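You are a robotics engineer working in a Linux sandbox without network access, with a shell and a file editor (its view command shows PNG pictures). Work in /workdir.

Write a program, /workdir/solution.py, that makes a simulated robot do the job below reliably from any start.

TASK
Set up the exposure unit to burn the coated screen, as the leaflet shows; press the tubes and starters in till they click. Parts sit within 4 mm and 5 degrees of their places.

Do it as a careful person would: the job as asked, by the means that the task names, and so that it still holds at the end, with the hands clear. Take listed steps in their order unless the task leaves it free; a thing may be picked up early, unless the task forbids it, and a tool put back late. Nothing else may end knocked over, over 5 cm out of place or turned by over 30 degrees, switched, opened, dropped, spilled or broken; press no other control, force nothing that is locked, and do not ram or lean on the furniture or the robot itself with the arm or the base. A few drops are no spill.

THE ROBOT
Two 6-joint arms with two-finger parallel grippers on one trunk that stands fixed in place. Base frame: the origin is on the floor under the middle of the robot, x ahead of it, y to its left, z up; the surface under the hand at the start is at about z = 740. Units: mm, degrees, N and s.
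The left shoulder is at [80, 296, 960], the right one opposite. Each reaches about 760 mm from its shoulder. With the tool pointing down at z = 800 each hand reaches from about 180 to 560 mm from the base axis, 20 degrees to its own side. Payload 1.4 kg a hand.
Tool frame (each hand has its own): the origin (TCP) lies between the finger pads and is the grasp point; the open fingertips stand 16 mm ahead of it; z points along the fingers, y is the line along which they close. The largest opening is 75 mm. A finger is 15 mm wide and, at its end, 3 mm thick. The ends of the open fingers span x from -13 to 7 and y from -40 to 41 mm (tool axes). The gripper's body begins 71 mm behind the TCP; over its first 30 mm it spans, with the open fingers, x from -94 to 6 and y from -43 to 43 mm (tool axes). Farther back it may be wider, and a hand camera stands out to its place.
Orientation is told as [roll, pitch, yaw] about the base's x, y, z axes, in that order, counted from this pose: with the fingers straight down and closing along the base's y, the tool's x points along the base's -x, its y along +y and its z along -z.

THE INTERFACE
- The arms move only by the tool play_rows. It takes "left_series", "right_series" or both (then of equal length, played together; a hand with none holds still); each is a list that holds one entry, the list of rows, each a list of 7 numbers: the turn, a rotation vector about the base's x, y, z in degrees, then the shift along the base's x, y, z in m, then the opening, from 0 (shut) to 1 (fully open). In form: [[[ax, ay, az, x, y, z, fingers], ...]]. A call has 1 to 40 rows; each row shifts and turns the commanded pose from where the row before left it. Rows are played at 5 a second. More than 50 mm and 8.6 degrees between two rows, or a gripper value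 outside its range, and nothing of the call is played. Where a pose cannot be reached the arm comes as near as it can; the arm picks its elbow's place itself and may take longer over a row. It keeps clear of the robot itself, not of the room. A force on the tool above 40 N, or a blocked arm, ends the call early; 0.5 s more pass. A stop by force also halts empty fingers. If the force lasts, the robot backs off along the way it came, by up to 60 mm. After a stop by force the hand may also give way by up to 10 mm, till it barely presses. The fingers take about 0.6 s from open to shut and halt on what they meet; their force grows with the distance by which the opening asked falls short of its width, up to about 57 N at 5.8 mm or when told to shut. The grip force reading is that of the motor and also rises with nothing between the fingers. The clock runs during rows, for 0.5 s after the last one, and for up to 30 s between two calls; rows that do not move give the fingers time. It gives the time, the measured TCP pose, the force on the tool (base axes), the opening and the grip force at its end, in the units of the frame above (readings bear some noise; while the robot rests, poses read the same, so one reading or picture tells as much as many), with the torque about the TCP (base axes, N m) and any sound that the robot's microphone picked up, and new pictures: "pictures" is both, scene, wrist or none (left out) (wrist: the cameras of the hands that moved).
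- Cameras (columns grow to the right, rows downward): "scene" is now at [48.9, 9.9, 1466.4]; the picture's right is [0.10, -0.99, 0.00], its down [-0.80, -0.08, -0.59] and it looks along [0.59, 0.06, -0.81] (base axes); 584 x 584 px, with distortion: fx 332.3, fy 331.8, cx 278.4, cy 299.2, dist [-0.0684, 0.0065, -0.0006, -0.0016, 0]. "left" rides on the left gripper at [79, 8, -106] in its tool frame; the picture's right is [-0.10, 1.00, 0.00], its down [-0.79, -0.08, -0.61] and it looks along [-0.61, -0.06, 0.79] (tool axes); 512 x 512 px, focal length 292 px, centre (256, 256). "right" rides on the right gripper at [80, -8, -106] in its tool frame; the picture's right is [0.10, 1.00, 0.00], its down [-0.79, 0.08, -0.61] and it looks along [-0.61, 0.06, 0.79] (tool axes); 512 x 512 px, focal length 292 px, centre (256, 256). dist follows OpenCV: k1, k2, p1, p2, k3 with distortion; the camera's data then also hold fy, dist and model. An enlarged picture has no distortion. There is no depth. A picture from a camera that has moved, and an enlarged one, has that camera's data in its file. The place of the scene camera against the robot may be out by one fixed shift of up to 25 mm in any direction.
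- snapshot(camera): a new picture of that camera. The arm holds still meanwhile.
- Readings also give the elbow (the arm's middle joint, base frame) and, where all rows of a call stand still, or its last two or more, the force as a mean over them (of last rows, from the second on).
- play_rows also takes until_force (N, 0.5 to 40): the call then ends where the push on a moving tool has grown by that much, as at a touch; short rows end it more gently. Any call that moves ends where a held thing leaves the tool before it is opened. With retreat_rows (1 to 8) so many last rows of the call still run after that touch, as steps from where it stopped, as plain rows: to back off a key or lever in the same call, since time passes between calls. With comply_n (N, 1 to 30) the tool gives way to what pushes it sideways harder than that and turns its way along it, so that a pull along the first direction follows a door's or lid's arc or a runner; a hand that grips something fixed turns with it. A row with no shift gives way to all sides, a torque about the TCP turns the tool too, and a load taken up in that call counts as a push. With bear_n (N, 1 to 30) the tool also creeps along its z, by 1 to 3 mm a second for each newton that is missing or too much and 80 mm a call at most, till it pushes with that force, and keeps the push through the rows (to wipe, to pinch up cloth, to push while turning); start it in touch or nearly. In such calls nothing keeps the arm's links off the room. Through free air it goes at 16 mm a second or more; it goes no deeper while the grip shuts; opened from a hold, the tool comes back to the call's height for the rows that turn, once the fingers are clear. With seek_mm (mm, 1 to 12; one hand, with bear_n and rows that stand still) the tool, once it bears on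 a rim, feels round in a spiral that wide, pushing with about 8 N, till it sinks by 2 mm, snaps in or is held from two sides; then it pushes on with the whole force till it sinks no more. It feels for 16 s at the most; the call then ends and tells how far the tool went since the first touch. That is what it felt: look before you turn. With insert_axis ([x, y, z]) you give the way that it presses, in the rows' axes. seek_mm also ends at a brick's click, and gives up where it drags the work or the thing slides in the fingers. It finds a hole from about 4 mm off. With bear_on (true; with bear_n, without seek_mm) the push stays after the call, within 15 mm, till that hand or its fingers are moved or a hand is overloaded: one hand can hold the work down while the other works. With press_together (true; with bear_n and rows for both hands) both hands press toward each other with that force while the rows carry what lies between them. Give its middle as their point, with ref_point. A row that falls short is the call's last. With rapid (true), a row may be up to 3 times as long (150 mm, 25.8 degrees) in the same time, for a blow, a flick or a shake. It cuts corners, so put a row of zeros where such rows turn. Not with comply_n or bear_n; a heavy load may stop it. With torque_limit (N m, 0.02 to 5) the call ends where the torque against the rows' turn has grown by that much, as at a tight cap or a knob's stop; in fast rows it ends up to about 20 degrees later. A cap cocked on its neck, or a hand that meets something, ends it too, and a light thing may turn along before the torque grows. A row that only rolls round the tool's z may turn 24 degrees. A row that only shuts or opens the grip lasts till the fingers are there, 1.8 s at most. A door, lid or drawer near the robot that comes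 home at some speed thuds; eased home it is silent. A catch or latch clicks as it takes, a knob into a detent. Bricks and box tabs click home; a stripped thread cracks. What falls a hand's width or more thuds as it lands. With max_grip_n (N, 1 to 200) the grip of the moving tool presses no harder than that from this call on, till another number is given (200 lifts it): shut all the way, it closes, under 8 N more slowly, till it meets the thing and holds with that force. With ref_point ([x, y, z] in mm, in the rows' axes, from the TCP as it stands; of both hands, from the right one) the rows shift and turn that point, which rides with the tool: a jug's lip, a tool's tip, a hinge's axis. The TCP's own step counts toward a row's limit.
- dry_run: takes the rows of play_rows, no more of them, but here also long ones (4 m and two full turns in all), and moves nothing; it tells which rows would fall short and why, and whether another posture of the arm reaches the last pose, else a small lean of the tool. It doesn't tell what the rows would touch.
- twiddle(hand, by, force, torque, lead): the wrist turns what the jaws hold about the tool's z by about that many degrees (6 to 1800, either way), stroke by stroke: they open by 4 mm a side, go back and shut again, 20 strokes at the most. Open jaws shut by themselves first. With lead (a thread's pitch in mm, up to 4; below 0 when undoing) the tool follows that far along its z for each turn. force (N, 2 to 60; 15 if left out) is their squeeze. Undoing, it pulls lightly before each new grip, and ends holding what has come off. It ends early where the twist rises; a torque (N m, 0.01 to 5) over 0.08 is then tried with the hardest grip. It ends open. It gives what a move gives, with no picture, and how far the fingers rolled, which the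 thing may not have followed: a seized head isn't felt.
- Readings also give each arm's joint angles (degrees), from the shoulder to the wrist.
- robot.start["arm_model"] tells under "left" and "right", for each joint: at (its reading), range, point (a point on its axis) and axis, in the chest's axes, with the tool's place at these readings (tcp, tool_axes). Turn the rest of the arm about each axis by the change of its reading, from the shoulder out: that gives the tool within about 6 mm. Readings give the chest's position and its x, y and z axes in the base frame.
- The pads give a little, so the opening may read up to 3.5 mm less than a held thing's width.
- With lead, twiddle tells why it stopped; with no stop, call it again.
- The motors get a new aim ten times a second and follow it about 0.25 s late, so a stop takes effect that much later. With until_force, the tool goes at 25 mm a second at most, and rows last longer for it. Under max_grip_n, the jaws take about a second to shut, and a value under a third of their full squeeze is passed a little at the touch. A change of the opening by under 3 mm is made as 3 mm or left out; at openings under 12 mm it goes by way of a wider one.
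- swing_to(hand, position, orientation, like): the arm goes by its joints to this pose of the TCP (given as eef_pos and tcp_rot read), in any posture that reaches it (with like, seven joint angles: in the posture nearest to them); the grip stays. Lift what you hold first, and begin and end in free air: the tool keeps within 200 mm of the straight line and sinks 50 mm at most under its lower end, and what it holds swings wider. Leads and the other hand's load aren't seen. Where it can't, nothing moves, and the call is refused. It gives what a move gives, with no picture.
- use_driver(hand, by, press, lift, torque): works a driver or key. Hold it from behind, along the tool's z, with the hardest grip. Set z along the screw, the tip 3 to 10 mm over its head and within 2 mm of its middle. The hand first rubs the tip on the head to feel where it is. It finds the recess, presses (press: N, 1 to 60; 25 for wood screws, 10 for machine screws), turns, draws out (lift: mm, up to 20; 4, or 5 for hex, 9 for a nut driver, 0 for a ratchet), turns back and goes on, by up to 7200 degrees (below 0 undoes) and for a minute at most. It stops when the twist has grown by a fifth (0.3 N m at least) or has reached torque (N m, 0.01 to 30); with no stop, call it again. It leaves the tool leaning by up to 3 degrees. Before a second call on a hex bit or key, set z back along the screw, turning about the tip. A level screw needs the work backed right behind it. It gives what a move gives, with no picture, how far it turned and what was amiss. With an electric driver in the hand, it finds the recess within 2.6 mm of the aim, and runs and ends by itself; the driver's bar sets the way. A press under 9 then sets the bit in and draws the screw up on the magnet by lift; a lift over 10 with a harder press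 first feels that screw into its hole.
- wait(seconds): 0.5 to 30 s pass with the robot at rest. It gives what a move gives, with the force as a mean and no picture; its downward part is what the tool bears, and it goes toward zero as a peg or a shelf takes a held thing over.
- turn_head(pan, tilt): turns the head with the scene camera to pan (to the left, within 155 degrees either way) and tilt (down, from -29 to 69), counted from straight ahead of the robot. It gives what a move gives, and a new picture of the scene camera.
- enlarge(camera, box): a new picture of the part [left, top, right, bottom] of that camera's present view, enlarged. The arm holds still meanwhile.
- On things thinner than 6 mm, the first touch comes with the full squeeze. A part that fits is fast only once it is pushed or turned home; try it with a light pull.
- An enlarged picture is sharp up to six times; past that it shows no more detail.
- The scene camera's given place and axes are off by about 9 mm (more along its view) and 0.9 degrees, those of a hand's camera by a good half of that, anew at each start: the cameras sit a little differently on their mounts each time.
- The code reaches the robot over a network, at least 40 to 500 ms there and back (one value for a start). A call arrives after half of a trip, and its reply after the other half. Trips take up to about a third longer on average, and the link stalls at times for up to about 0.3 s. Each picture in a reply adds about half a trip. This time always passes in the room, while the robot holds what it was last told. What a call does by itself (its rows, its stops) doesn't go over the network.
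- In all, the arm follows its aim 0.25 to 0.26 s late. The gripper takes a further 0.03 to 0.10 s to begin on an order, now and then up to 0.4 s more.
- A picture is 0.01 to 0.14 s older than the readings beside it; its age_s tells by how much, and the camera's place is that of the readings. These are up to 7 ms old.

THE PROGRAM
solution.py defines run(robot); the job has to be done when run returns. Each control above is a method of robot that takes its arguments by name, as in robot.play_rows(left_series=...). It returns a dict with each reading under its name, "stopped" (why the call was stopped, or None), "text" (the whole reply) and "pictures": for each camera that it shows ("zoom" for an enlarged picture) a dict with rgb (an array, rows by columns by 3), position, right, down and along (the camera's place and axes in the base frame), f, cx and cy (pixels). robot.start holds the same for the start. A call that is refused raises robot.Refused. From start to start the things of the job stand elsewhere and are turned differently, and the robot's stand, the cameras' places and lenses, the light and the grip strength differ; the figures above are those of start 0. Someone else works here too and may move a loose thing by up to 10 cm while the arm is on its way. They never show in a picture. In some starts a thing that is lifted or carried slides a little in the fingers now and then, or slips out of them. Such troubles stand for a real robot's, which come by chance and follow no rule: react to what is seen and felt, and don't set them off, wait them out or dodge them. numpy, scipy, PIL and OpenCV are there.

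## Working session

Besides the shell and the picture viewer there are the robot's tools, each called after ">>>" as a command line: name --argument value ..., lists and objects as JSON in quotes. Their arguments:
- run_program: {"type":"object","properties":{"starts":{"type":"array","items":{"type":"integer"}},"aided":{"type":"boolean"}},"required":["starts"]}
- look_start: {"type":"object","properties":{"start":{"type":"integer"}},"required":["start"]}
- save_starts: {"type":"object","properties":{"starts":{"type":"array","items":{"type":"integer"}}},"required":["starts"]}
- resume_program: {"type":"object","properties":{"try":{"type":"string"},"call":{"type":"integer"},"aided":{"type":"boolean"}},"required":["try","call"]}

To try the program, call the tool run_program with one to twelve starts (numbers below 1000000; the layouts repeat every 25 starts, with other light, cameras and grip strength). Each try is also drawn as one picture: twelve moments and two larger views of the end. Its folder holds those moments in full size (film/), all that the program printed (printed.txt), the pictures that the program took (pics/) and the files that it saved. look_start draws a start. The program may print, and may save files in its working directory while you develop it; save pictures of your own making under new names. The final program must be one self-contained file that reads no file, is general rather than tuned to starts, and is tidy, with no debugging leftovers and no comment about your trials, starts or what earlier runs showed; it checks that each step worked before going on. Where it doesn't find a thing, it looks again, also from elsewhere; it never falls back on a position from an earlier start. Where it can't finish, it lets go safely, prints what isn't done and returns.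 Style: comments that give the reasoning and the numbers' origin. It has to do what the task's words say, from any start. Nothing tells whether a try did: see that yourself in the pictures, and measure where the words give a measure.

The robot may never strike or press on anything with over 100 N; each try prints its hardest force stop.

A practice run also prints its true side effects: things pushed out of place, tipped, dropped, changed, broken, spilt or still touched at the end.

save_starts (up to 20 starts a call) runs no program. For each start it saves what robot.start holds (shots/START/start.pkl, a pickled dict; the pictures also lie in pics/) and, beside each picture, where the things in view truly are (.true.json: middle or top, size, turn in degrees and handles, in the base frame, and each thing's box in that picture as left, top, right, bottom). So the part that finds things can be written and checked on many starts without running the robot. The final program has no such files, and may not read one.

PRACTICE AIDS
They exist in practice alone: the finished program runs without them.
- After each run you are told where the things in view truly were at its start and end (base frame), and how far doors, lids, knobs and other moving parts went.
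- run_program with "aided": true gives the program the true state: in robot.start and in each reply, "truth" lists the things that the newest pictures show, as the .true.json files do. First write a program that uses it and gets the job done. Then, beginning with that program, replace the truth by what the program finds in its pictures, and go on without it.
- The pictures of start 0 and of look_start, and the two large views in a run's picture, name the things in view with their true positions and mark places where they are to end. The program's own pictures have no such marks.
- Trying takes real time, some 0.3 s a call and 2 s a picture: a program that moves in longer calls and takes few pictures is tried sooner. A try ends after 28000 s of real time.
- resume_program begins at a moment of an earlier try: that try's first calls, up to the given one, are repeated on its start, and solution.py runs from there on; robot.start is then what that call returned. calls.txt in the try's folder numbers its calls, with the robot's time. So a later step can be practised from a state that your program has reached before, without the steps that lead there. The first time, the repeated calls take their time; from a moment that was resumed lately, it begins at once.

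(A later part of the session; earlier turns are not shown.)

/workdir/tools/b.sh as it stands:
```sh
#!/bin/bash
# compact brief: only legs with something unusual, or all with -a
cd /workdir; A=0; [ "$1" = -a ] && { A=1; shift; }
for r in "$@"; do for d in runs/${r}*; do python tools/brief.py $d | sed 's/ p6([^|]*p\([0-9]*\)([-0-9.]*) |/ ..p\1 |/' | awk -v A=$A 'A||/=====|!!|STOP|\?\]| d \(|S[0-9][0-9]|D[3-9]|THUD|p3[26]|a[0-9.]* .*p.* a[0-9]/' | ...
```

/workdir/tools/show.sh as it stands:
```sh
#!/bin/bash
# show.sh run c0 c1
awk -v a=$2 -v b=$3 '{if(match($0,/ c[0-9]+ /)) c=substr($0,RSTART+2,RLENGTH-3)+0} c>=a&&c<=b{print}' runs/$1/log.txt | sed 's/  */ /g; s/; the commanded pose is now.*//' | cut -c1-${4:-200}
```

>>> run_program --starts '[75,76,77,78,79,80,81,82,83,84,87,88]'

```text
start 75: the program ran to its end; ended at 776 s after 530 calls; force stops 0; side effects: none; picture: runs/065_start75/film.png
truly, at the start (base frame, mm): exposure case middle [482.0, 80.0, 772.0], turned -161.0 degrees; glass plate middle [542.0, 378.0, 764.0], turned -81.0 degrees; film positive middle [558.0, -153.0, 755.0], turned -71.0 degrees; coated screen middle [361.0, 467.0, 759.0], turned -94.0 degrees; pressure pad middle [647.0, -349.0, 771.0], turned -160.0 degrees; steel weight middle [377.0, 355.0, 767.0], turned 18.0 degrees; steel weight middle [309.0, 309.0, 767.0], turned -22.0 degrees; lamp tube middle [324.0, -205.0, 761.0], turned -89.0 degrees; lamp starter middle [303.0, -395.0, 759.0], turned -23.0 degrees; lamp tube middle [372.0, -204.0, 761.0], turned -89.0 degrees; lamp starter middle [403.0, -432.0, 755.0], turned -117.0 degrees; lamp tube middle [328.0, -304.0, 757.0], turned 176.0 degrees; lamp starter middle [488.0, -304.0, 759.0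], turned -102.0 degrees; glass board middle [457.0, 415.0, 744.0], turned -94.0 degrees; lamp board middle [465.0, -268.0, 750.0], turned -89.0 degrees; folded teal t-shirt middle [505.0, -679.0, 792.0], turned -90.0 degrees
truly, at the end (base frame, mm): exposure case middle [482.0, 80.0, 772.0], turned -161.0 degrees; glass plate middle [482.0, 79.0, 811.0], turned -160.0 degrees; film positive middle [487.0, 68.0, 806.0], turned -160.0 degrees; coated screen middle [481.0, 82.0, 811.0], turned -160.0 degrees; pressure pad middle [483.0, 82.0, 826.0], turned -161.0 degrees; steel weight middle [518.0, 94.0, 845.0], turned 42.0 degrees; steel weight middle [448.0, 69.0, 845.0], turned 58.0 degrees; lamp starter middle [393.0, 96.0, 770.0], turned -45.0 degrees; lamp tube middle [490.0, 130.0, 768.0], turned -161.0 degrees; lamp starter middle [423.0, 11.0, 770.0], turned 111.0 degrees; lamp starter middle [408.0, 53.0, 770.0], turned 11.0 degrees
The exposure unit is set up.

start 76: the program ran to its end; ended at 967 s after 558 calls; force stops 0; side effects: none; picture: runs/065_start76/film.png
truly, at the start (base frame, mm): exposure case middle [474.0, -16.0, 772.0], turned -16.0 degrees; glass plate middle [544.0, 308.0, 764.0], turned -88.0 degrees; film positive middle [579.0, -224.0, 755.0], turned 173.0 degrees; coated screen middle [363.0, 426.0, 759.0], turned 178.0 degrees; pressure pad middle [600.0, -438.0, 772.0], turned -148.0 degrees; steel weight middle [311.0, 208.0, 767.0], turned -141.0 degrees; steel weight middle [371.0, 179.0, 767.0], turned 159.0 degrees; lamp tube middle [337.0, -255.0, 761.0], turned -91.0 degrees; lamp starter middle [431.0, -274.0, 759.0], turned 68.0 degrees; lamp tube middle [385.0, -256.0, 761.0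], turned -91.0 degrees; lamp starter middle [406.0, -557.0, 750.0], turned -82.0 degrees; lamp tube middle [508.0, -452.0, 757.0], turned 91.0 degrees; lamp starter middle [361.0, -458.0, 759.0], turned 14.0 degrees; lamp board middle [477.0, -322.0, 750.0], turned -91.0 degrees; glass board middle [469.0, 306.0, 744.0], turned -88.0 degrees
truly, at the end (base frame, mm): exposure case middle [474.0, -16.0, 772.0], turned -16.0 degrees; glass plate middle [474.0, -14.0, 811.0], turned -16.0 degrees; film positive middle [477.0, -3.0, 806.0], turned -15.0 degrees; coated screen middle [472.0, -17.0, 811.0], turned -16.0 degrees; pressure pad middle [471.0, -18.0, 826.0], turned -16.0 degrees; steel weight middle [507.0, -27.0, 845.0], turned 160.0 degrees; steel weight middle [436.0, -8.0, 845.0], turned 172.0 degrees; lamp tube middle [439.0, -52.0, 768.0], turned 164.0 degrees; lamp starter middle [538.0, -80.0, 770.0], turned 24.0 degrees; lamp tube middle [463.0, 35.0, 768.0], turned 164.0 degrees; lamp tube middle [451.0, -9.0, 768.0], turned 164.0 degrees
The exposure unit is set up.

start 77: the program ran to its end; ended at 1092 s after 730 calls; force stops 0; side effects: none; picture: runs/065_start77/film.png
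truly, at the start (base frame, mm): exposure case middle [492.0, 116.0, 772.0], turned 150.0 degrees; glass plate middle [621.0, 473.0, 764.0], turned 155.0 degrees; film positive middle [563.0, -170.0, 755.0], turned -90.0 degrees; coated screen middle [347.0, 504.0, 759.0], turned 102.0 degrees; pressure pad middle [682.0, -324.0, 770.0], turned 141.0 degrees; steel weight middle [419.0, 307.0, 767.0], turned -83.0 degrees; steel weight middle [295.0, 316.0, 767.0], turned -62.0 degrees; lamp tube middle [344.0, -178.0, 761.0], turned -90.0 degrees; lamp starter middle [465.0, -217.0, 759.0], turned 62.0 degrees; lamp tube middle [392.0, -179.0, 761.0], turned -90.0 degrees; lamp starter middle [403.0, -380.0, 759.0], turned 171.0 degrees; lamp tube middle [508.0, -315.0, 757.0], turned -118.0 degrees; lamp starter middle [423.0, -319.0, 759.0], turned -9.0 degrees; glass board middle [454.0, 438.0, 744.0], turned -89.0 degrees; lamp board middle [484.0, -244.0, 750.0], turned -90.0 degrees; folded teal t-shirt middle [505.0, -629.0, 792.0], turned -90.0 degrees
truly, at the end (base frame, mm): exposure case middle [492.0, 116.0, 772.0], turned 150.0 degrees; glass plate middle [491.0, 115.0, 811.0], turned 150.0 degrees; film positive middle [484.0, 105.0, 806.0], turned 150.0 degrees; coated screen middle [491.0, 117.0, 811.0], turned -30.0 degrees; pressure pad middle [491.0, 118.0, 826.0], turned 149.0 degrees; steel weight middle [523.0, 99.0, 845.0], turned -158.0 degrees; steel weight middle [458.0, 137.0, 845.0], turned -54.0 degrees; lamp starter middle [402.0, 116.0, 770.0], turned -55.0 degrees; lamp starter middle [447.0, 193.0, 770.0], turned -23.0 degrees; lamp starter middle [425.0, 155.0, 770.0], turned -108.0 degrees
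Trying again: something has slipped out of the left hand
Trying again: something has slipped out of the left hand
Trying again: something has slipped out of the right hand
The exposure unit is set up.

start 78: the program ran to its end; ended at 901 s after 578 calls; force stops 0; side effects: none; picture: runs/065_start78/film.png
truly, at the start (base frame, mm): exposure case middle [573.0, -12.0, 772.0], turned 97.0 degrees; glass plate middle [677.0, 404.0, 764.0], turned -161.0 degrees; film positive middle [627.0, -237.0, 755.0], turned 27.0 degrees; coated screen middle [411.0, 399.0, 759.0], turned 108.0 degrees; pressure pad middle [714.0, -438.0, 770.0], turned -96.0 degrees; steel weight middle [400.0, 259.0, 767.0], turned -124.0 degrees; steel weight middle [550.0, 223.0, 767.0], turned 141.0 degrees; lamp tube middle [485.0, -434.0, 757.0], turned -93.0 degrees; lamp starter middle [520.0, -380.0, 759.0], turned 110.0 degrees; lamp tube middle [405.0, -180.0, 756.0], turned 89.0 degrees; lamp starter middle [392.0, -381.0, 759.0], turned -88.0 degrees; lamp tube middle [475.0, -270.0, 761.0], turned -89.0 degrees; lamp starter middle [445.0, -511.0, 750.0], turned -158.0 degrees; glass board middle [533.0, 344.0, 744.0], turned -91.0 degrees; lamp board middle [521.0, -334.0, 750.0], turned -89.0 degrees
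truly, at the end (base frame, mm): exposure case middle [480.0, 13.0, 772.0], turned 123.0 degrees; glass plate middle [480.0, 13.0, 811.0], turned 124.0 degrees; film positive middle [470.0, 7.0, 806.0], turned 124.0 degrees; coated screen middle [482.0, 14.0, 811.0], turned 124.0 degrees; pressure pad middle [482.0, 14.0, 826.0], turned -57.0 degrees; steel weight middle [462.0, 45.0, 845.0], turned -91.0 degrees; steel weight middle [502.0, -17.0, 845.0], turned 128.0 degrees; lamp starter middle [474.0, 102.0, 770.0], turned 131.0 degrees; lamp starter middle [436.0, 78.0, 770.0], turned 134.0 degrees; lamp starter middle [399.0, 53.0, 770.0], turned -80.0 degrees
The exposure unit is set up.

start 79: the program ran to its end; ended at 1129 s after 605 calls; force stops 0; side effects: none; picture: runs/065_start79/film.png
truly, at the start (base frame, mm): exposure case middle [361.0, 49.0, 772.0], turned -79.0 degrees; glass plate middle [568.0, 454.0, 764.0], turned 125.0 degrees; film positive middle [505.0, -212.0, 755.0], turned -93.0 degrees; coated screen middle [315.0, 484.0, 759.0], turned -120.0 degrees; pressure pad middle [565.0, -372.0, 772.0], turned -5.0 degrees; steel weight middle [465.0, 229.0, 758.0], turned 77.0 degrees; steel weight middle [334.0, 329.0, 767.0], turned 165.0 degrees; lamp tube middle [260.0, -380.0, 757.0], turned -49.0 degrees; lamp starter middle [385.0, -393.0, 759.0], turned 68.0 degrees; lamp tube middle [333.0, -211.0, 761.0], turned -93.0 degrees; lamp starter middle [463.0, -379.0, 759.0], turned 176.0 degrees; lamp tube middle [381.0, -214.0, 761.0], turned -93.0 degrees; lamp starter middle [443.0, -312.0, 759.0], turned 35.0 degrees; lamp board middle [422.0, -282.0, 750.0], turned -93.0 degrees; folded teal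 t-shirt middle [455.0, -679.0, 792.0], turned -90.0 degrees; folded teal t-shirt middle [462.0, -673.0, 771.0], turned -89.0 degrees
truly, at the end (base frame, mm): exposure case middle [361.0, 49.0, 772.0], turned -79.0 degrees; glass plate middle [362.0, 48.0, 811.0], turned -79.0 degrees; film positive middle [373.0, 50.0, 806.0], turned -79.0 degrees; coated screen middle [359.0, 48.0, 811.0], turned 101.0 degrees; pressure pad middle [360.0, 49.0, 826.0], turned 101.0 degrees; steel weight middle [353.0, 86.0, 845.0], turned 59.0 degrees; steel weight middle [367.0, 12.0, 845.0], turned 32.0 degrees; lamp tube middle [358.0, 73.0, 768.0], turned -79.0 degrees; lamp starter middle [422.0, -18.0, 770.0], turned -177.0 degrees; lamp tube middle [313.0, 64.0, 768.0], turned -79.0 degrees
Trying again: the starter is not where it was
The exposure unit is set up.

start 80: the program ran to its end; ended at 740 s after 513 calls; force stops 0; side effects: none; picture: runs/065_start80/film.png
truly, at the start (base frame, mm): exposure case middle [464.0, -52.0, 772.0], turned -175.0 degrees; glass plate middle [542.0, 324.0, 764.0], turned -88.0 degrees; film positive middle [544.0, -245.0, 755.0], turned -90.0 degrees; coated screen middle [366.0, 362.0, 759.0], turned -88.0 degrees; pressure pad middle [613.0, -445.0, 772.0], turned 145.0 degrees; steel weight middle [264.0, 245.0, 757.0], turned 84.0 degrees; steel weight middle [308.0, 178.0, 767.0], turned 36.0 degrees; lamp tube middle [325.0, -266.0, 761.0], turned -90.0 degrees; lamp starter middle [415.0, -294.0, 759.0], turned 87.0 degrees; lamp tube middle [373.0, -266.0, 761.0], turned -90.0 degrees; lamp starter middle [342.0, -460.0, 759.0], turned -61.0 degrees; lamp tube middle [446.0, -415.0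, 757.0], turned -38.0 degrees; lamp starter middle [270.0, -362.0, 750.0], turned 165.0 degrees; lamp board middle [466.0, -331.0, 750.0], turned -90.0 degrees; glass board middle [467.0, 321.0, 744.0], turned -88.0 degrees
truly, at the end (base frame, mm): exposure case middle [464.0, -52.0, 772.0], turned -175.0 degrees; glass plate middle [464.0, -52.0, 811.0], turned -175.0 degrees; film positive middle [465.0, -64.0, 806.0], turned -175.0 degrees; coated screen middle [464.0, -50.0, 811.0], turned -176.0 degrees; pressure pad middle [464.0, -49.0, 826.0], turned -175.0 degrees; steel weight middle [428.0, -51.0, 845.0], turned 27.0 degrees; steel weight middle [502.0, -45.0, 845.0], turned -5.0 degrees; lamp tube middle [488.0, -51.0, 768.0], turned -175.0 degrees; lamp starter middle [390.0, -105.0, 770.0], turned -20.0 degrees; lamp tube middle [484.0, -6.0, 768.0], turned -175.0 degrees; lamp starter middle [382.0, -15.0, 770.0], turned 161.0 degrees; lamp tube middle [492.0, -95.0, 768.0], turned 5.0 degrees; lamp starter middle [386.0, -60.0, 770.0], turned 44.0 degrees
The exposure unit is set up.

start 81: the program ran to its end; ended at 948 s after 578 calls; force stops 0; side effects: none; picture: runs/065_start81/film.png
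truly, at the start (base frame, mm): exposure case middle [491.0, -12.0, 772.0], turned -16.0 degrees; glass plate middle [584.0, 362.0, 764.0], turned -140.0 degrees; film positive middle [551.0, -278.0, 755.0], turned -89.0 degrees; coated screen middle [338.0, 356.0, 759.0], turned -6.0 degrees; pressure pad middle [619.0, -445.0, 772.0], turned -60.0 degrees; steel weight middle [405.0, 250.0, 767.0], turned -144.0 degrees; steel weight middle [341.0, 220.0, 767.0], turned 31.0 degrees; lamp tube middle [342.0, -389.0, 757.0], turned 177.0 degrees; lamp starter middle [519.0, -148.0, 750.0], turned 39.0 degrees; lamp tube middle [379.0, -290.0, 761.0], turned -89.0 degrees; lamp starter middle [278.0, -482.0, 750.0], turned 157.0 degrees; lamp tube middle [505.0, -484.0, 757.0], turned -105.0 degrees; lamp starter middle [452.0, -260.0, 759.0], turned -134.0 degrees; lamp board middle [473.0, -354.0, 750.0], turned -89.0 degrees; folded teal t-shirt middle [505.0, -729.0, 792.0], turned -90.0 degrees; folded teal t-shirt middle [512.0, -723.0, 771.0], turned -89.0 degrees
truly, at the end (base frame, mm): exposure case middle [421.0, 6.0, 772.0], turned -18.0 degrees; glass plate middle [421.0, 7.0, 811.0], turned -19.0 degrees; film positive middle [423.0, 19.0, 806.0], turned -19.0 degrees; coated screen middle [420.0, 5.0, 811.0], turned -18.0 degrees; pressure pad middle [422.0, 6.0, 826.0], turned -18.0 degrees; steel weight middle [386.0, 17.0, 845.0], turned -163.0 degrees; steel weight middle [457.0, -7.0, 845.0], turned -48.0 degrees; lamp tube middle [384.0, -28.0, 768.0], turned 162.0 degrees; lamp tube middle [399.0, 14.0, 768.0], turned 162.0 degrees; lamp tube middle [413.0, 57.0, 768.0], turned -18.0 degrees
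The exposure unit is set up.

start 82: the program ran to its end; ended at 1010 s after 656 calls; force stops 0; side effects: none; picture: runs/065_start82/film.png
truly, at the start (base frame, mm): exposure case middle [566.0, -89.0, 772.0], turned -21.0 degrees; glass plate middle [642.0, 299.0, 764.0], turned 174.0 degrees; film positive middle [634.0, -322.0, 755.0], turned -107.0 degrees; coated screen middle [415.0, 361.0, 759.0], turned -53.0 degrees; pressure pad middle [645.0, -485.0, 772.0], turned -25.0 degrees; steel weight middle [369.0, 197.0, 767.0], turned 5.0 degrees; steel weight middle [520.0, 149.0, 767.0], turned 64.0 degrees; lamp tube middle [393.0, -526.0, 757.0], turned 103.0 degrees; lamp starter middle [480.0, -537.0, 759.0], turned 6.0 degrees; lamp tube middle [426.0, -349.0, 761.0], turned -90.0 degrees; lamp starter middle [536.0, -435.0, 759.0], turned 17.0 degrees; lamp tube middle [474.0, -349.0, 761.0], turned -90.0 degrees; lamp starter middle [518.0, -571.0, 757.0], turned -90.0 degrees; lamp board middle [518.0, -415.0, 750.0], turned -90.0 degrees; glass board middle [504.0, 254.0, 744.0], turned -91.0 degrees
truly, at the end (base frame, mm): exposure case middle [458.0, -128.0, 772.0], turned -3.0 degrees; glass plate middle [458.0, -127.0, 811.0], turned -3.0 degrees; film positive middle [459.0, -116.0, 806.0], turned -3.0 degrees; coated screen middle [458.0, -130.0, 811.0], turned 177.0 degrees; pressure pad middle [459.0, -130.0, 826.0], turned -3.0 degrees; steel weight middle [423.0, -128.0, 845.0], turned -59.0 degrees; steel weight middle [495.0, -132.0, 845.0], turned -133.0 degrees; lamp tube middle [436.0, -81.0, 768.0], turned 177.0 degrees; lamp tube middle [432.0, -171.0, 768.0], turned -3.0 degrees; lamp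 tube middle [434.0, -126.0, 768.0], turned -3.0 degrees
The exposure unit is set up.

start 83: the program ran to its end; ended at 792 s after 571 calls; force stops 0; side effects: none; picture: runs/065_start83/film.png
truly, at the start (base frame, mm): exposure case middle [416.0, 87.0, 772.0], turned -123.0 degrees; glass plate middle [525.0, 468.0, 764.0], turned 167.0 degrees; film positive middle [499.0, -160.0, 755.0], turned -90.0 degrees; coated screen middle [300.0, 560.0, 759.0], turned 43.0 degrees; pressure pad middle [552.0, -286.0, 772.0], turned -3.0 degrees; steel weight middle [265.0, 431.0, 767.0], turned 5.0 degrees; steel weight middle [298.0, 353.0, 767.0], turned -158.0 degrees; lamp tube middle [279.0, -170.0, 761.0], turned -90.0 degrees; lamp starter middle [452.0, -252.0, 759.0], turned 119.0 degrees; lamp tube middle [327.0, -239.0, 760.0], turned -90.0 degrees; lamp starter middle [321.0, -383.0, 759.0], turned -80.0 degrees; lamp tube middle [252.0, -260.0, 757.0], turned -89.0 degrees; lamp starter middle [426.0, -298.0, 759.0], turned 46.0 degrees; lamp board middle [420.0, -235.0, 750.0], turned -90.0 degrees; folded teal t-shirt middle [455.0, -629.0, 792.0], turned -90.0 degrees; folded teal t-shirt middle [462.0, -623.0, 771.0], turned -89.0 degrees
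truly, at the end (base frame, mm): exposure case middle [416.0, 87.0, 772.0], turned -123.0 degrees; glass plate middle [418.0, 85.0, 811.0], turned -123.0 degrees; film positive middle [428.0, 78.0, 806.0], turned -123.0 degrees; coated screen middle [417.0, 85.0, 811.0], turned 57.0 degrees; pressure pad middle [415.0, 85.0, 826.0], turned 58.0 degrees; steel weight middle [436.0, 115.0, 845.0], turned -27.0 degrees; steel weight middle [395.0, 54.0, 845.0], turned -131.0 degrees; lamp starter middle [413.0, -4.0, 770.0], turned -14.0 degrees; lamp tube middle [392.0, 131.0, 768.0], turned -123.0 degrees; lamp starter middle [375.0, 20.0, 770.0], turned 64.0 degrees; lamp starter middle [337.0, 45.0, 770.0], turned 84.0 degrees
The exposure unit is set up.

start 84: the program ran to its end; ended at 1036 s after 681 calls; force stops 1, the hardest at 40 N; side effects: none; picture: runs/065_start84/film.png
truly, at the start (base frame, mm): exposure case middle [476.0, 45.0, 772.0], turned 52.0 degrees; glass plate middle [615.0, 439.0, 764.0], turned -30.0 degrees; film positive middle [551.0, -195.0, 755.0], turned -89.0 degrees; coated screen middle [361.0, 528.0, 759.0], turned -150.0 degrees; pressure pad middle [669.0, -385.0, 770.0], turned 162.0 degrees; steel weight middle [411.0, 335.0, 767.0], turned -93.0 degrees; steel weight middle [313.0, 293.0, 767.0], turned 72.0 degrees; lamp tube middle [331.0, -210.0, 761.0], turned -89.0 degrees; lamp starter middle [354.0, -363.0, 759.0], turned 18.0 degrees; lamp tube middle [535.0, -347.0, 757.0], turned 97.0 degrees; lamp starter middle [423.0, -337.0, 759.0], turned -11.0 degrees; lamp tube middle [427.0, -208.0, 761.0], turned -89.0 degrees; lamp starter middle [471.0, -317.0, 759.0], turned 69.0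 degrees; lamp board middle [474.0, -272.0, 750.0], turned -89.0 degrees; folded teal t-shirt middle [505.0, -679.0, 792.0], turned -90.0 degrees; folded teal t-shirt middle [512.0, -673.0, 771.0], turned -89.0 degrees
truly, at the end (base frame, mm): exposure case middle [476.0, 45.0, 772.0], turned 52.0 degrees; glass plate middle [475.0, 45.0, 811.0], turned 52.0 degrees; film positive middle [467.0, 54.0, 806.0], turned 53.0 degrees; coated screen middle [477.0, 44.0, 811.0], turned 52.0 degrees; pressure pad middle [478.0, 44.0, 826.0], turned -128.0 degrees; steel weight middle [456.0, 14.0, 845.0], turned 33.0 degrees; steel weight middle [500.0, 73.0, 845.0], turned 154.0 degrees; lamp tube middle [460.0, 27.0, 768.0], turned -128.0 degrees; lamp tube middle [425.0, 54.0, 768.0], turned -128.0 degrees; lamp starter middle [487.0, 135.0, 770.0], turned 89.0 degrees; lamp tube middle [496.0, -1.0, 768.0], turned -128.0 degrees
Trying again: the left arm was stopped
Trying again: something has slipped out of the left hand
The exposure unit is set up.

start 87: the program ran to its end; ended at 1223 s after 762 calls; force stops 0; side effects: none; picture: runs/065_start87/film.png
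truly, at the start (base frame, mm): exposure case middle [583.0, 64.0, 772.0], turned 25.0 degrees; glass plate middle [729.0, 437.0, 764.0], turned -104.0 degrees; film positive middle [632.0, -171.0, 755.0], turned -159.0 degrees; coated screen middle [530.0, 483.0, 759.0], turned 95.0 degrees; pressure pad middle [755.0, -372.0, 771.0], turned -43.0 degrees; steel weight middle [500.0, 350.0, 767.0], turned -64.0 degrees; steel weight middle [416.0, 293.0, 767.0], turned 4.0 degrees; lamp tube middle [429.0, -220.0, 761.0], turned -90.0 degrees; lamp starter middle [614.0, -432.0, 759.0], turned 68.0 degrees; lamp tube middle [479.0, -259.0, 760.0], turned 84.0 degrees; lamp starter middle [413.0, -336.0, 759.0], turned 128.0 degrees; lamp tube middle [524.0, -431.0, 757.0], turned 75.0 degrees; lamp starter middle [457.0, -525.0, 750.0], turned -100.0 degrees; lamp board middle [570.0, -285.0, 750.0], turned -90.0 degrees
truly, at the end (base frame, mm): exposure case middle [492.0, 151.0, 772.0], turned 8.0 degrees; glass plate middle [492.0, 152.0, 811.0], turned 8.0 degrees; film positive middle [491.0, 164.0, 806.0], turned 9.0 degrees; coated screen middle [494.0, 149.0, 811.0], turned -172.0 degrees; pressure pad middle [495.0, 149.0, 826.0], turned 9.0 degrees; steel weight middle [532.0, 155.0, 845.0], turned -55.0 degrees; steel weight middle [459.0, 143.0, 845.0], turned 45.0 degrees; lamp tube middle [474.0, 104.0, 768.0], turned -172.0 degrees; lamp starter middle [562.0, 208.0, 770.0], turned -74.0 degrees; lamp tube middle [461.0, 193.0, 768.0], turned 8.0 degrees; lamp tube middle [468.0, 148.0, 768.0], turned 9.0 degrees
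The exposure unit is set up.

start 88: the program ran to its end; ended at 1211 s after 659 calls; force stops 0; side effects: none; picture: runs/065_start88/film.png
truly, at the start (base frame, mm): exposure case middle [457.0, 68.0, 772.0], turned 8.0 degrees; glass plate middle [660.0, 413.0, 764.0], turned 76.0 degrees; film positive middle [568.0, -237.0, 755.0], turned -85.0 degrees; coated screen middle [409.0, 501.0, 759.0], turned -105.0 degrees; pressure pad middle [692.0, -381.0, 771.0], turned -13.0 degrees; steel weight middle [449.0, 252.0, 767.0], turned 150.0 degrees; steel weight middle [383.0, 192.0, 757.0], turned 175.0 degrees; lamp tube middle [369.0, -250.0, 761.0], turned -89.0 degrees; lamp starter middle [477.0, -392.0, 759.0], turned 172.0 degrees; lamp tube middle [417.0, -250.0, 761.0], turned -89.0 degrees; lamp starter middle [354.0, -421.0, 759.0], turned -120.0 degrees; lamp tube middle [465.0, -249.0, 761.0], turned -89.0 degrees; lamp starter middle [523.0, -401.0, 759.0], turned 66.0 degrees; lamp board middle [511.0, -314.0, 750.0], turned -89.0 degrees; folded teal t-shirt middle [555.0, -679.0, 792.0], turned -90.0 degrees; folded teal t-shirt middle [562.0, -673.0, 771.0], turned -89.0 degrees
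truly, at the end (base frame, mm): exposure case middle [520.0, 39.0, 772.0], turned -4.0 degrees; glass plate middle [521.0, 40.0, 811.0], turned -4.0 degrees; film positive middle [521.0, 52.0, 806.0], turned -5.0 degrees; coated screen middle [520.0, 38.0, 811.0], turned 176.0 degrees; pressure pad middle [521.0, 39.0, 826.0], turned -3.0 degrees; steel weight middle [484.0, 41.0, 845.0], turned 176.0 degrees; steel weight middle [558.0, 37.0, 845.0], turned -41.0 degrees; lamp tube middle [493.0, -3.0, 768.0], turned 176.0 degrees; lamp tube middle [500.0, 87.0, 768.0], turned 176.0 degrees
Trying again: the starter is not where it was
Trying again: the left arm fell short
Trying again: the place for the starter cannot be seen
The exposure unit is set up.
```

```bash
cd /workdir; W=200 tools/b.sh 065 | awk '!s[substr($0,index($0," "),45)]++' | head -90
```

```text
===== runs/065_start75
===== runs/065_start76
===== runs/065_start77
c147 c (left 3.0 T 10) tube L31 STOP(c160 the held thing left the tool; ) !!something has slipped out of the left hand') EMPTY | i i [tube] S35 i
c429 c (left 2.9 T 20) glass L74 STOP(c439 the held thing left the tool; ) !!something has slipped out of the left hand') EMPTY | i i [glas] S77 i
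c487 c (right 10.3 T 20) film L85 STOP(c499 the held thing left the tool; ) !!something has slipped out of the right hand') EMPTY | i i [film] S89 i
c668 c (left 1.1 T 10) weight L120 ?pad123 ?pad124 a0.7 ?pad125 ?pad126 a1.2 a0.6 | D1.9
===== runs/065_start78
 [case] [glas] [film] [scre] [pad?] [pad] [tube] [star] [weig] S1 i i i i i i i i i i i i
c63 d (left 2.9 T 20) case L18 | i
===== runs/065_start79
c175 c (right 10.2 F 40) starter L36 ?sta37 !!the starter is not where it was') EMPTY | i i ?sta39 ?sta40 [star] S41 i
===== runs/065_start80
===== runs/065_start81
c61 d (right 1.6 T 10) case L18 | i
===== runs/065_start82
 [case] [glas] [film] [scre] [pad] [tube] [star?] [star] [weig] S1 i i i i i i i i i i i i
c63 d (right 1.7 T 20) case L18 | i
===== runs/065_start83
===== runs/065_start84
c273 c (left 11.0 F 40) starter L50 STOP(c277 the force on the tool passed i) !!the left arm was stopped') EMPTY | i i
c590 c (left 1.9 T 20) weight L105 STOP(c603 the held thing left the tool; ) !!something has slipped out of the left hand') EMPTY | i i [weig] S110 i
===== runs/065_start87
c62 d (left 2.2 T 40) case L18 | i
c104 d (left 1.2 T 10) case L21 | i
===== runs/065_start88
c214 c (right 11.3 F 40) starter L41 ?sta41 !!the starter is not where it was') EMPTY | i i ?sta43 ?sta44 [star] S45 i
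c286 c (left 2.5 T 25) starter L53 a1.8 a1.0 ..p0 | !!the left arm fell short')
c371 c (left 1.6 T 20) starter L64 ?cas67 ?cas68 !!the place for the starter cannot be seen') EMPTY | i ?cas69 ?cas70 i [case] S72
```

```bash
cd /workdir && tools/show.sh 065_start84 272 300 220 | head -70
```

```text
 r c272 t418 at [ 357.1 -211.4 816.8] lag [0.3 2.6 2.3] [ 0.4 -0.4 -0.1 0.1 0. -0.1] sp189 F [ 1. -1. -2.] w 30.8
 miss [ 3.1 1.7 4.5 0.4 -0.8 0. ]
<< let_go None
<< lower None
 look49 right starter True sc [0.88] n 217 innov [ 2.2 -0.8 -1.3 -1.7 0. -0.2] moved [ 1.1 -0.4 -0.7 -1.4 0. -0.2]
<< carry False
<< advance False
>> advance 0 c273 18:17:38
>> overviews c273 18:17:38
<< overviews .
>> carry Leg(left 11.0 last=False lean 40) case c273 18:17:42
>> grip Leg(left 11.0 last=False lean 40) c273 18:17:42
 r c274 t425 at [ 302.1 -388.5 1205.2] lag [-2. 3.2 0.3] [ 0.4 -0.7 0.5 0. 0.1 -0.3] sp60 F [ 0. 0. -1.] w 30.8
 l c275 t430 at [ 371.7 -185.9 813. ] lag [ 0. 3.8 -6.7] [ 0.2 0.3 1. -0.9 -0. -0.5] sp93 F [ 0. -1. 1.] w 30.8
 look50 left starter True sc [0.76, 0.75, 0.44, 0.75, 0.75, 0.75] n 229 innov [-3.7 -0.8 5. 1. 0.2 -0.6] moved [-0.5 -0.4 2.3 0.6 -0. -0.2]
 displacement 2.6
 l c277 t432 at [ 369.4 -190.8 797.2] lag [ -1.6 -5.7 -14.2] [-0.6 2.6 -1.6 -0.6 0.6 0.4] sp90 F [0. 0. 0.] w 30.8 stopped in row 2 (left hand): the force on the tool passed its limit at 40 N (the readings are from after
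!! grip Blocked('the left arm was stopped') 
!! carry Blocked('the left arm was stopped') 
!! advance Blocked('the left arm was stopped') 
>> empty_hand c277 18:17:52
 l c278 t434 at [ 370.5 -189.8 796.8] lag [-1.1 2. -4.6] [ 0. 0.2 0.5 -0.3 -0. -0.4] sp91 F [ 3. -3. 2.] w 30.8
>> let_go . c278 18:17:53
 l c279 t435 at [ 368.9 -178.5 804.3] lag [1.5 0.3 5.5] [ 0.1 -0.7 0. 0.4 0.1 -0.3] sp98 F [ 2. -3. -2.] w 30.8
 miss [ 1.6 -2.5 10.3 -0.4 -0.4 0.1]
 l c280 t436 at [ 370.6 -166.6 833.7] lag [-0.2 1.4 2.8] [ 0.1 -0.5 0.1 0.6 0. -0.2] sp103 F [ 2. -4. -1.] w 30.8
 l c281 t437 at [ 370.5 -166.7 833.4] lag [-0.1 1.5 3.1] [ 0.1 -0.5 0.1 0.6 0. -0.3] sp103 F [ 0. -2. -1.] w 30.8
 l c282 t437 at [ 366.6 -165.1 836.7] lag [ 3.7 -2.7 4.8] [ 0.1 -0.1 -0.6 -0.3 0. 0. ] sp103 F [-4. 4. -1.] w 30.8
 miss [ 3.9 -2.6 4.5 -0.7 -0.6 0.2]
<< let_go None
<< empty_hand None
>> inspect case c282 18:17:56
 l c283 t439 at [ 368.2 -165.1 838. ] lag [ 0.3 -1.4 1.1] [-0. 0.1 -0.3 -0. -0.2 0. ] sp103 F [ 0. -0. -1.] w 75.0
 l c284 t442 at [451.8 63.1 901.6] lag [ 0.3 -0.5 -1.4] [-0. -0.1 0.6 -0.7 0.1 0.5] sp59 F [-1. 0. -1.] w 75.0
 look51 left case True sc [0.72, 0.71] n 1254 innov [ 1.2 1.9 -0.2 0.1 0.3 0.1] moved [ 0.1 0.2 -0. -0. 0. -0. ]
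<< inspect None
>> inspect starter c285 18:18:00
 r c286 t444 at [ 302. -388.1 1205.4] lag [-1.9 2.8 0.1] [ 0.4 -0.7 0.5 -0.1 -0.1 -0.4] sp60 F [-1. -1. -0.] w 75.0
 l c287 t449 at [ 303.6 388.7 1207.5] lag [-1.2 -0.6 -4.3] [ 0.3 -0.6 1.5 -0.5 -0.6 -0.1] sp58 F [1. 0. 2.] w 75.0
 r c288 t455 at [ 360.7 -214.7 838.9] lag [-1.9 2.8 -2.6] [ 0.6 0.7 -0.3 0.3 0.1 -0.1] sp194 F [1. 0. 1.] w 75.0
 look52 right starter True sc [0.87] n 209 innov [ 1.2 0.8 -2.7 -0.6 -0.2 0.3] moved [ 0.3 0.1 -0.4 -0.2 0. 0.1]
<< inspect None
>> review c289 18:18:08
<< review None
>> advance 1 c289 18:18:08
>> overviews c289 18:18:08
<< overviews .
>> carry Leg(left 13.8 last=False lean 40) case c289 18:18:15
>> grip Leg(left 13.8 last=False lean 40) c289 18:18:15
 r c290 t464 at [ 307.1 -390.3 1200. ] lag [-2.9 4.5 1.5] [ 0.5 -0.8 0.2 0.3 0.2 -0.5] sp60 F [ 0. 0. -1.] w 75.0
 l c291 t467 at [ 303.2 388.5 1207. ] lag [-0.5 -0.3 -2.7] [ 0.3 -0.3 0.9 -0.3 -0.5 0.1] sp59 F [ 1. -0. 0.] w 30.1
 l c292 t472 at [ 368.4 -188.6 817.7] lag [-1.2 0.1 -7.5] [-0.1 0.9 0.1 -0.7 -0.1 -0.1] sp90 F [1. 0. 4.] w 30.1
 look53 left starter True sc [0.78, 0.76, 0.44, 0.77, 0.78, 0.78] n 231 innov [-1.3 -0.7 1.8 0.5 0.1 -0.5] moved [-0.1 -0.1 0.5 0.2 -0. -0.1]
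 displacement 0.6
 l c294 t474 at [ 367.6 -204.3 786.9] lag [-1.3 -0.6 -4.9] [-0.2 0.6 0.1 -0.7 0.1 0.2] sp80 F [-5. 6. 2.] w 30.1
 miss [-0. -0.9 1. -0.1 -0.1 0.3]
 look54 left starter True sc [0.64, 0.63, 0.23, 0.63, 0.3, 0.19] n 209 innov [-1. -0.7 0.5 0.4 0. -0.3] moved [-0. -0. 0.1 0. -0. -0.1]
 displacement 0.7
 l c296 t476 at [ 366.4 -208.6 777.3] lag [-0.9 -1.7 -1.9] [-0.2 0.3 -0. -0.5 0.3 0.4] sp77 F [-2. 3. 1.] w 30.1
 miss [ 0.4 -1.2 2.1 -0.1 -0.2 0.2]
 l c297 t476 at [ 366.2 -213.6 773.6] lag [-0.3 -0.6 -2.1] [-0.1 0.4 -0.4 0.2 0.2 0.1] sp76 F [-5. 8. 2.] w 30.1
 miss [ 0.6 0.8 -0.5 0.3 0.1 -0.1]
 l c298 t477 at [ 367.9 -215. 769.6] lag [-1.3 -0.5 -2.8] [-0.2 0.4 -0.2 0. 0.3 0.1] sp72 F [-4. 5. 1.] w 30.1
 miss [-1.1 0. -1.1 0.1 -0.1 -0.1]
 l c299 t478 at [ 367. -215.6 768.7] lag [-1.3 0.2 -2.7] [-0.2 0.2 0.1 -0.1 0.3 0. ] sp72 F [-4. 7. 3.] w 30.1
 miss [-0.1 0.6 -0.2 0.1 -0.1 0. ]
 l c300 t480 at [ 367.8 -216.4 768.8] lag [-2. 1. -2.5] [-0.1 0.1 0.1 0.2 -0.1 0. ] sp72 F [ 1. -0. 0.] w 19.8
<< grip True
>> lift c300 18:18:34
```

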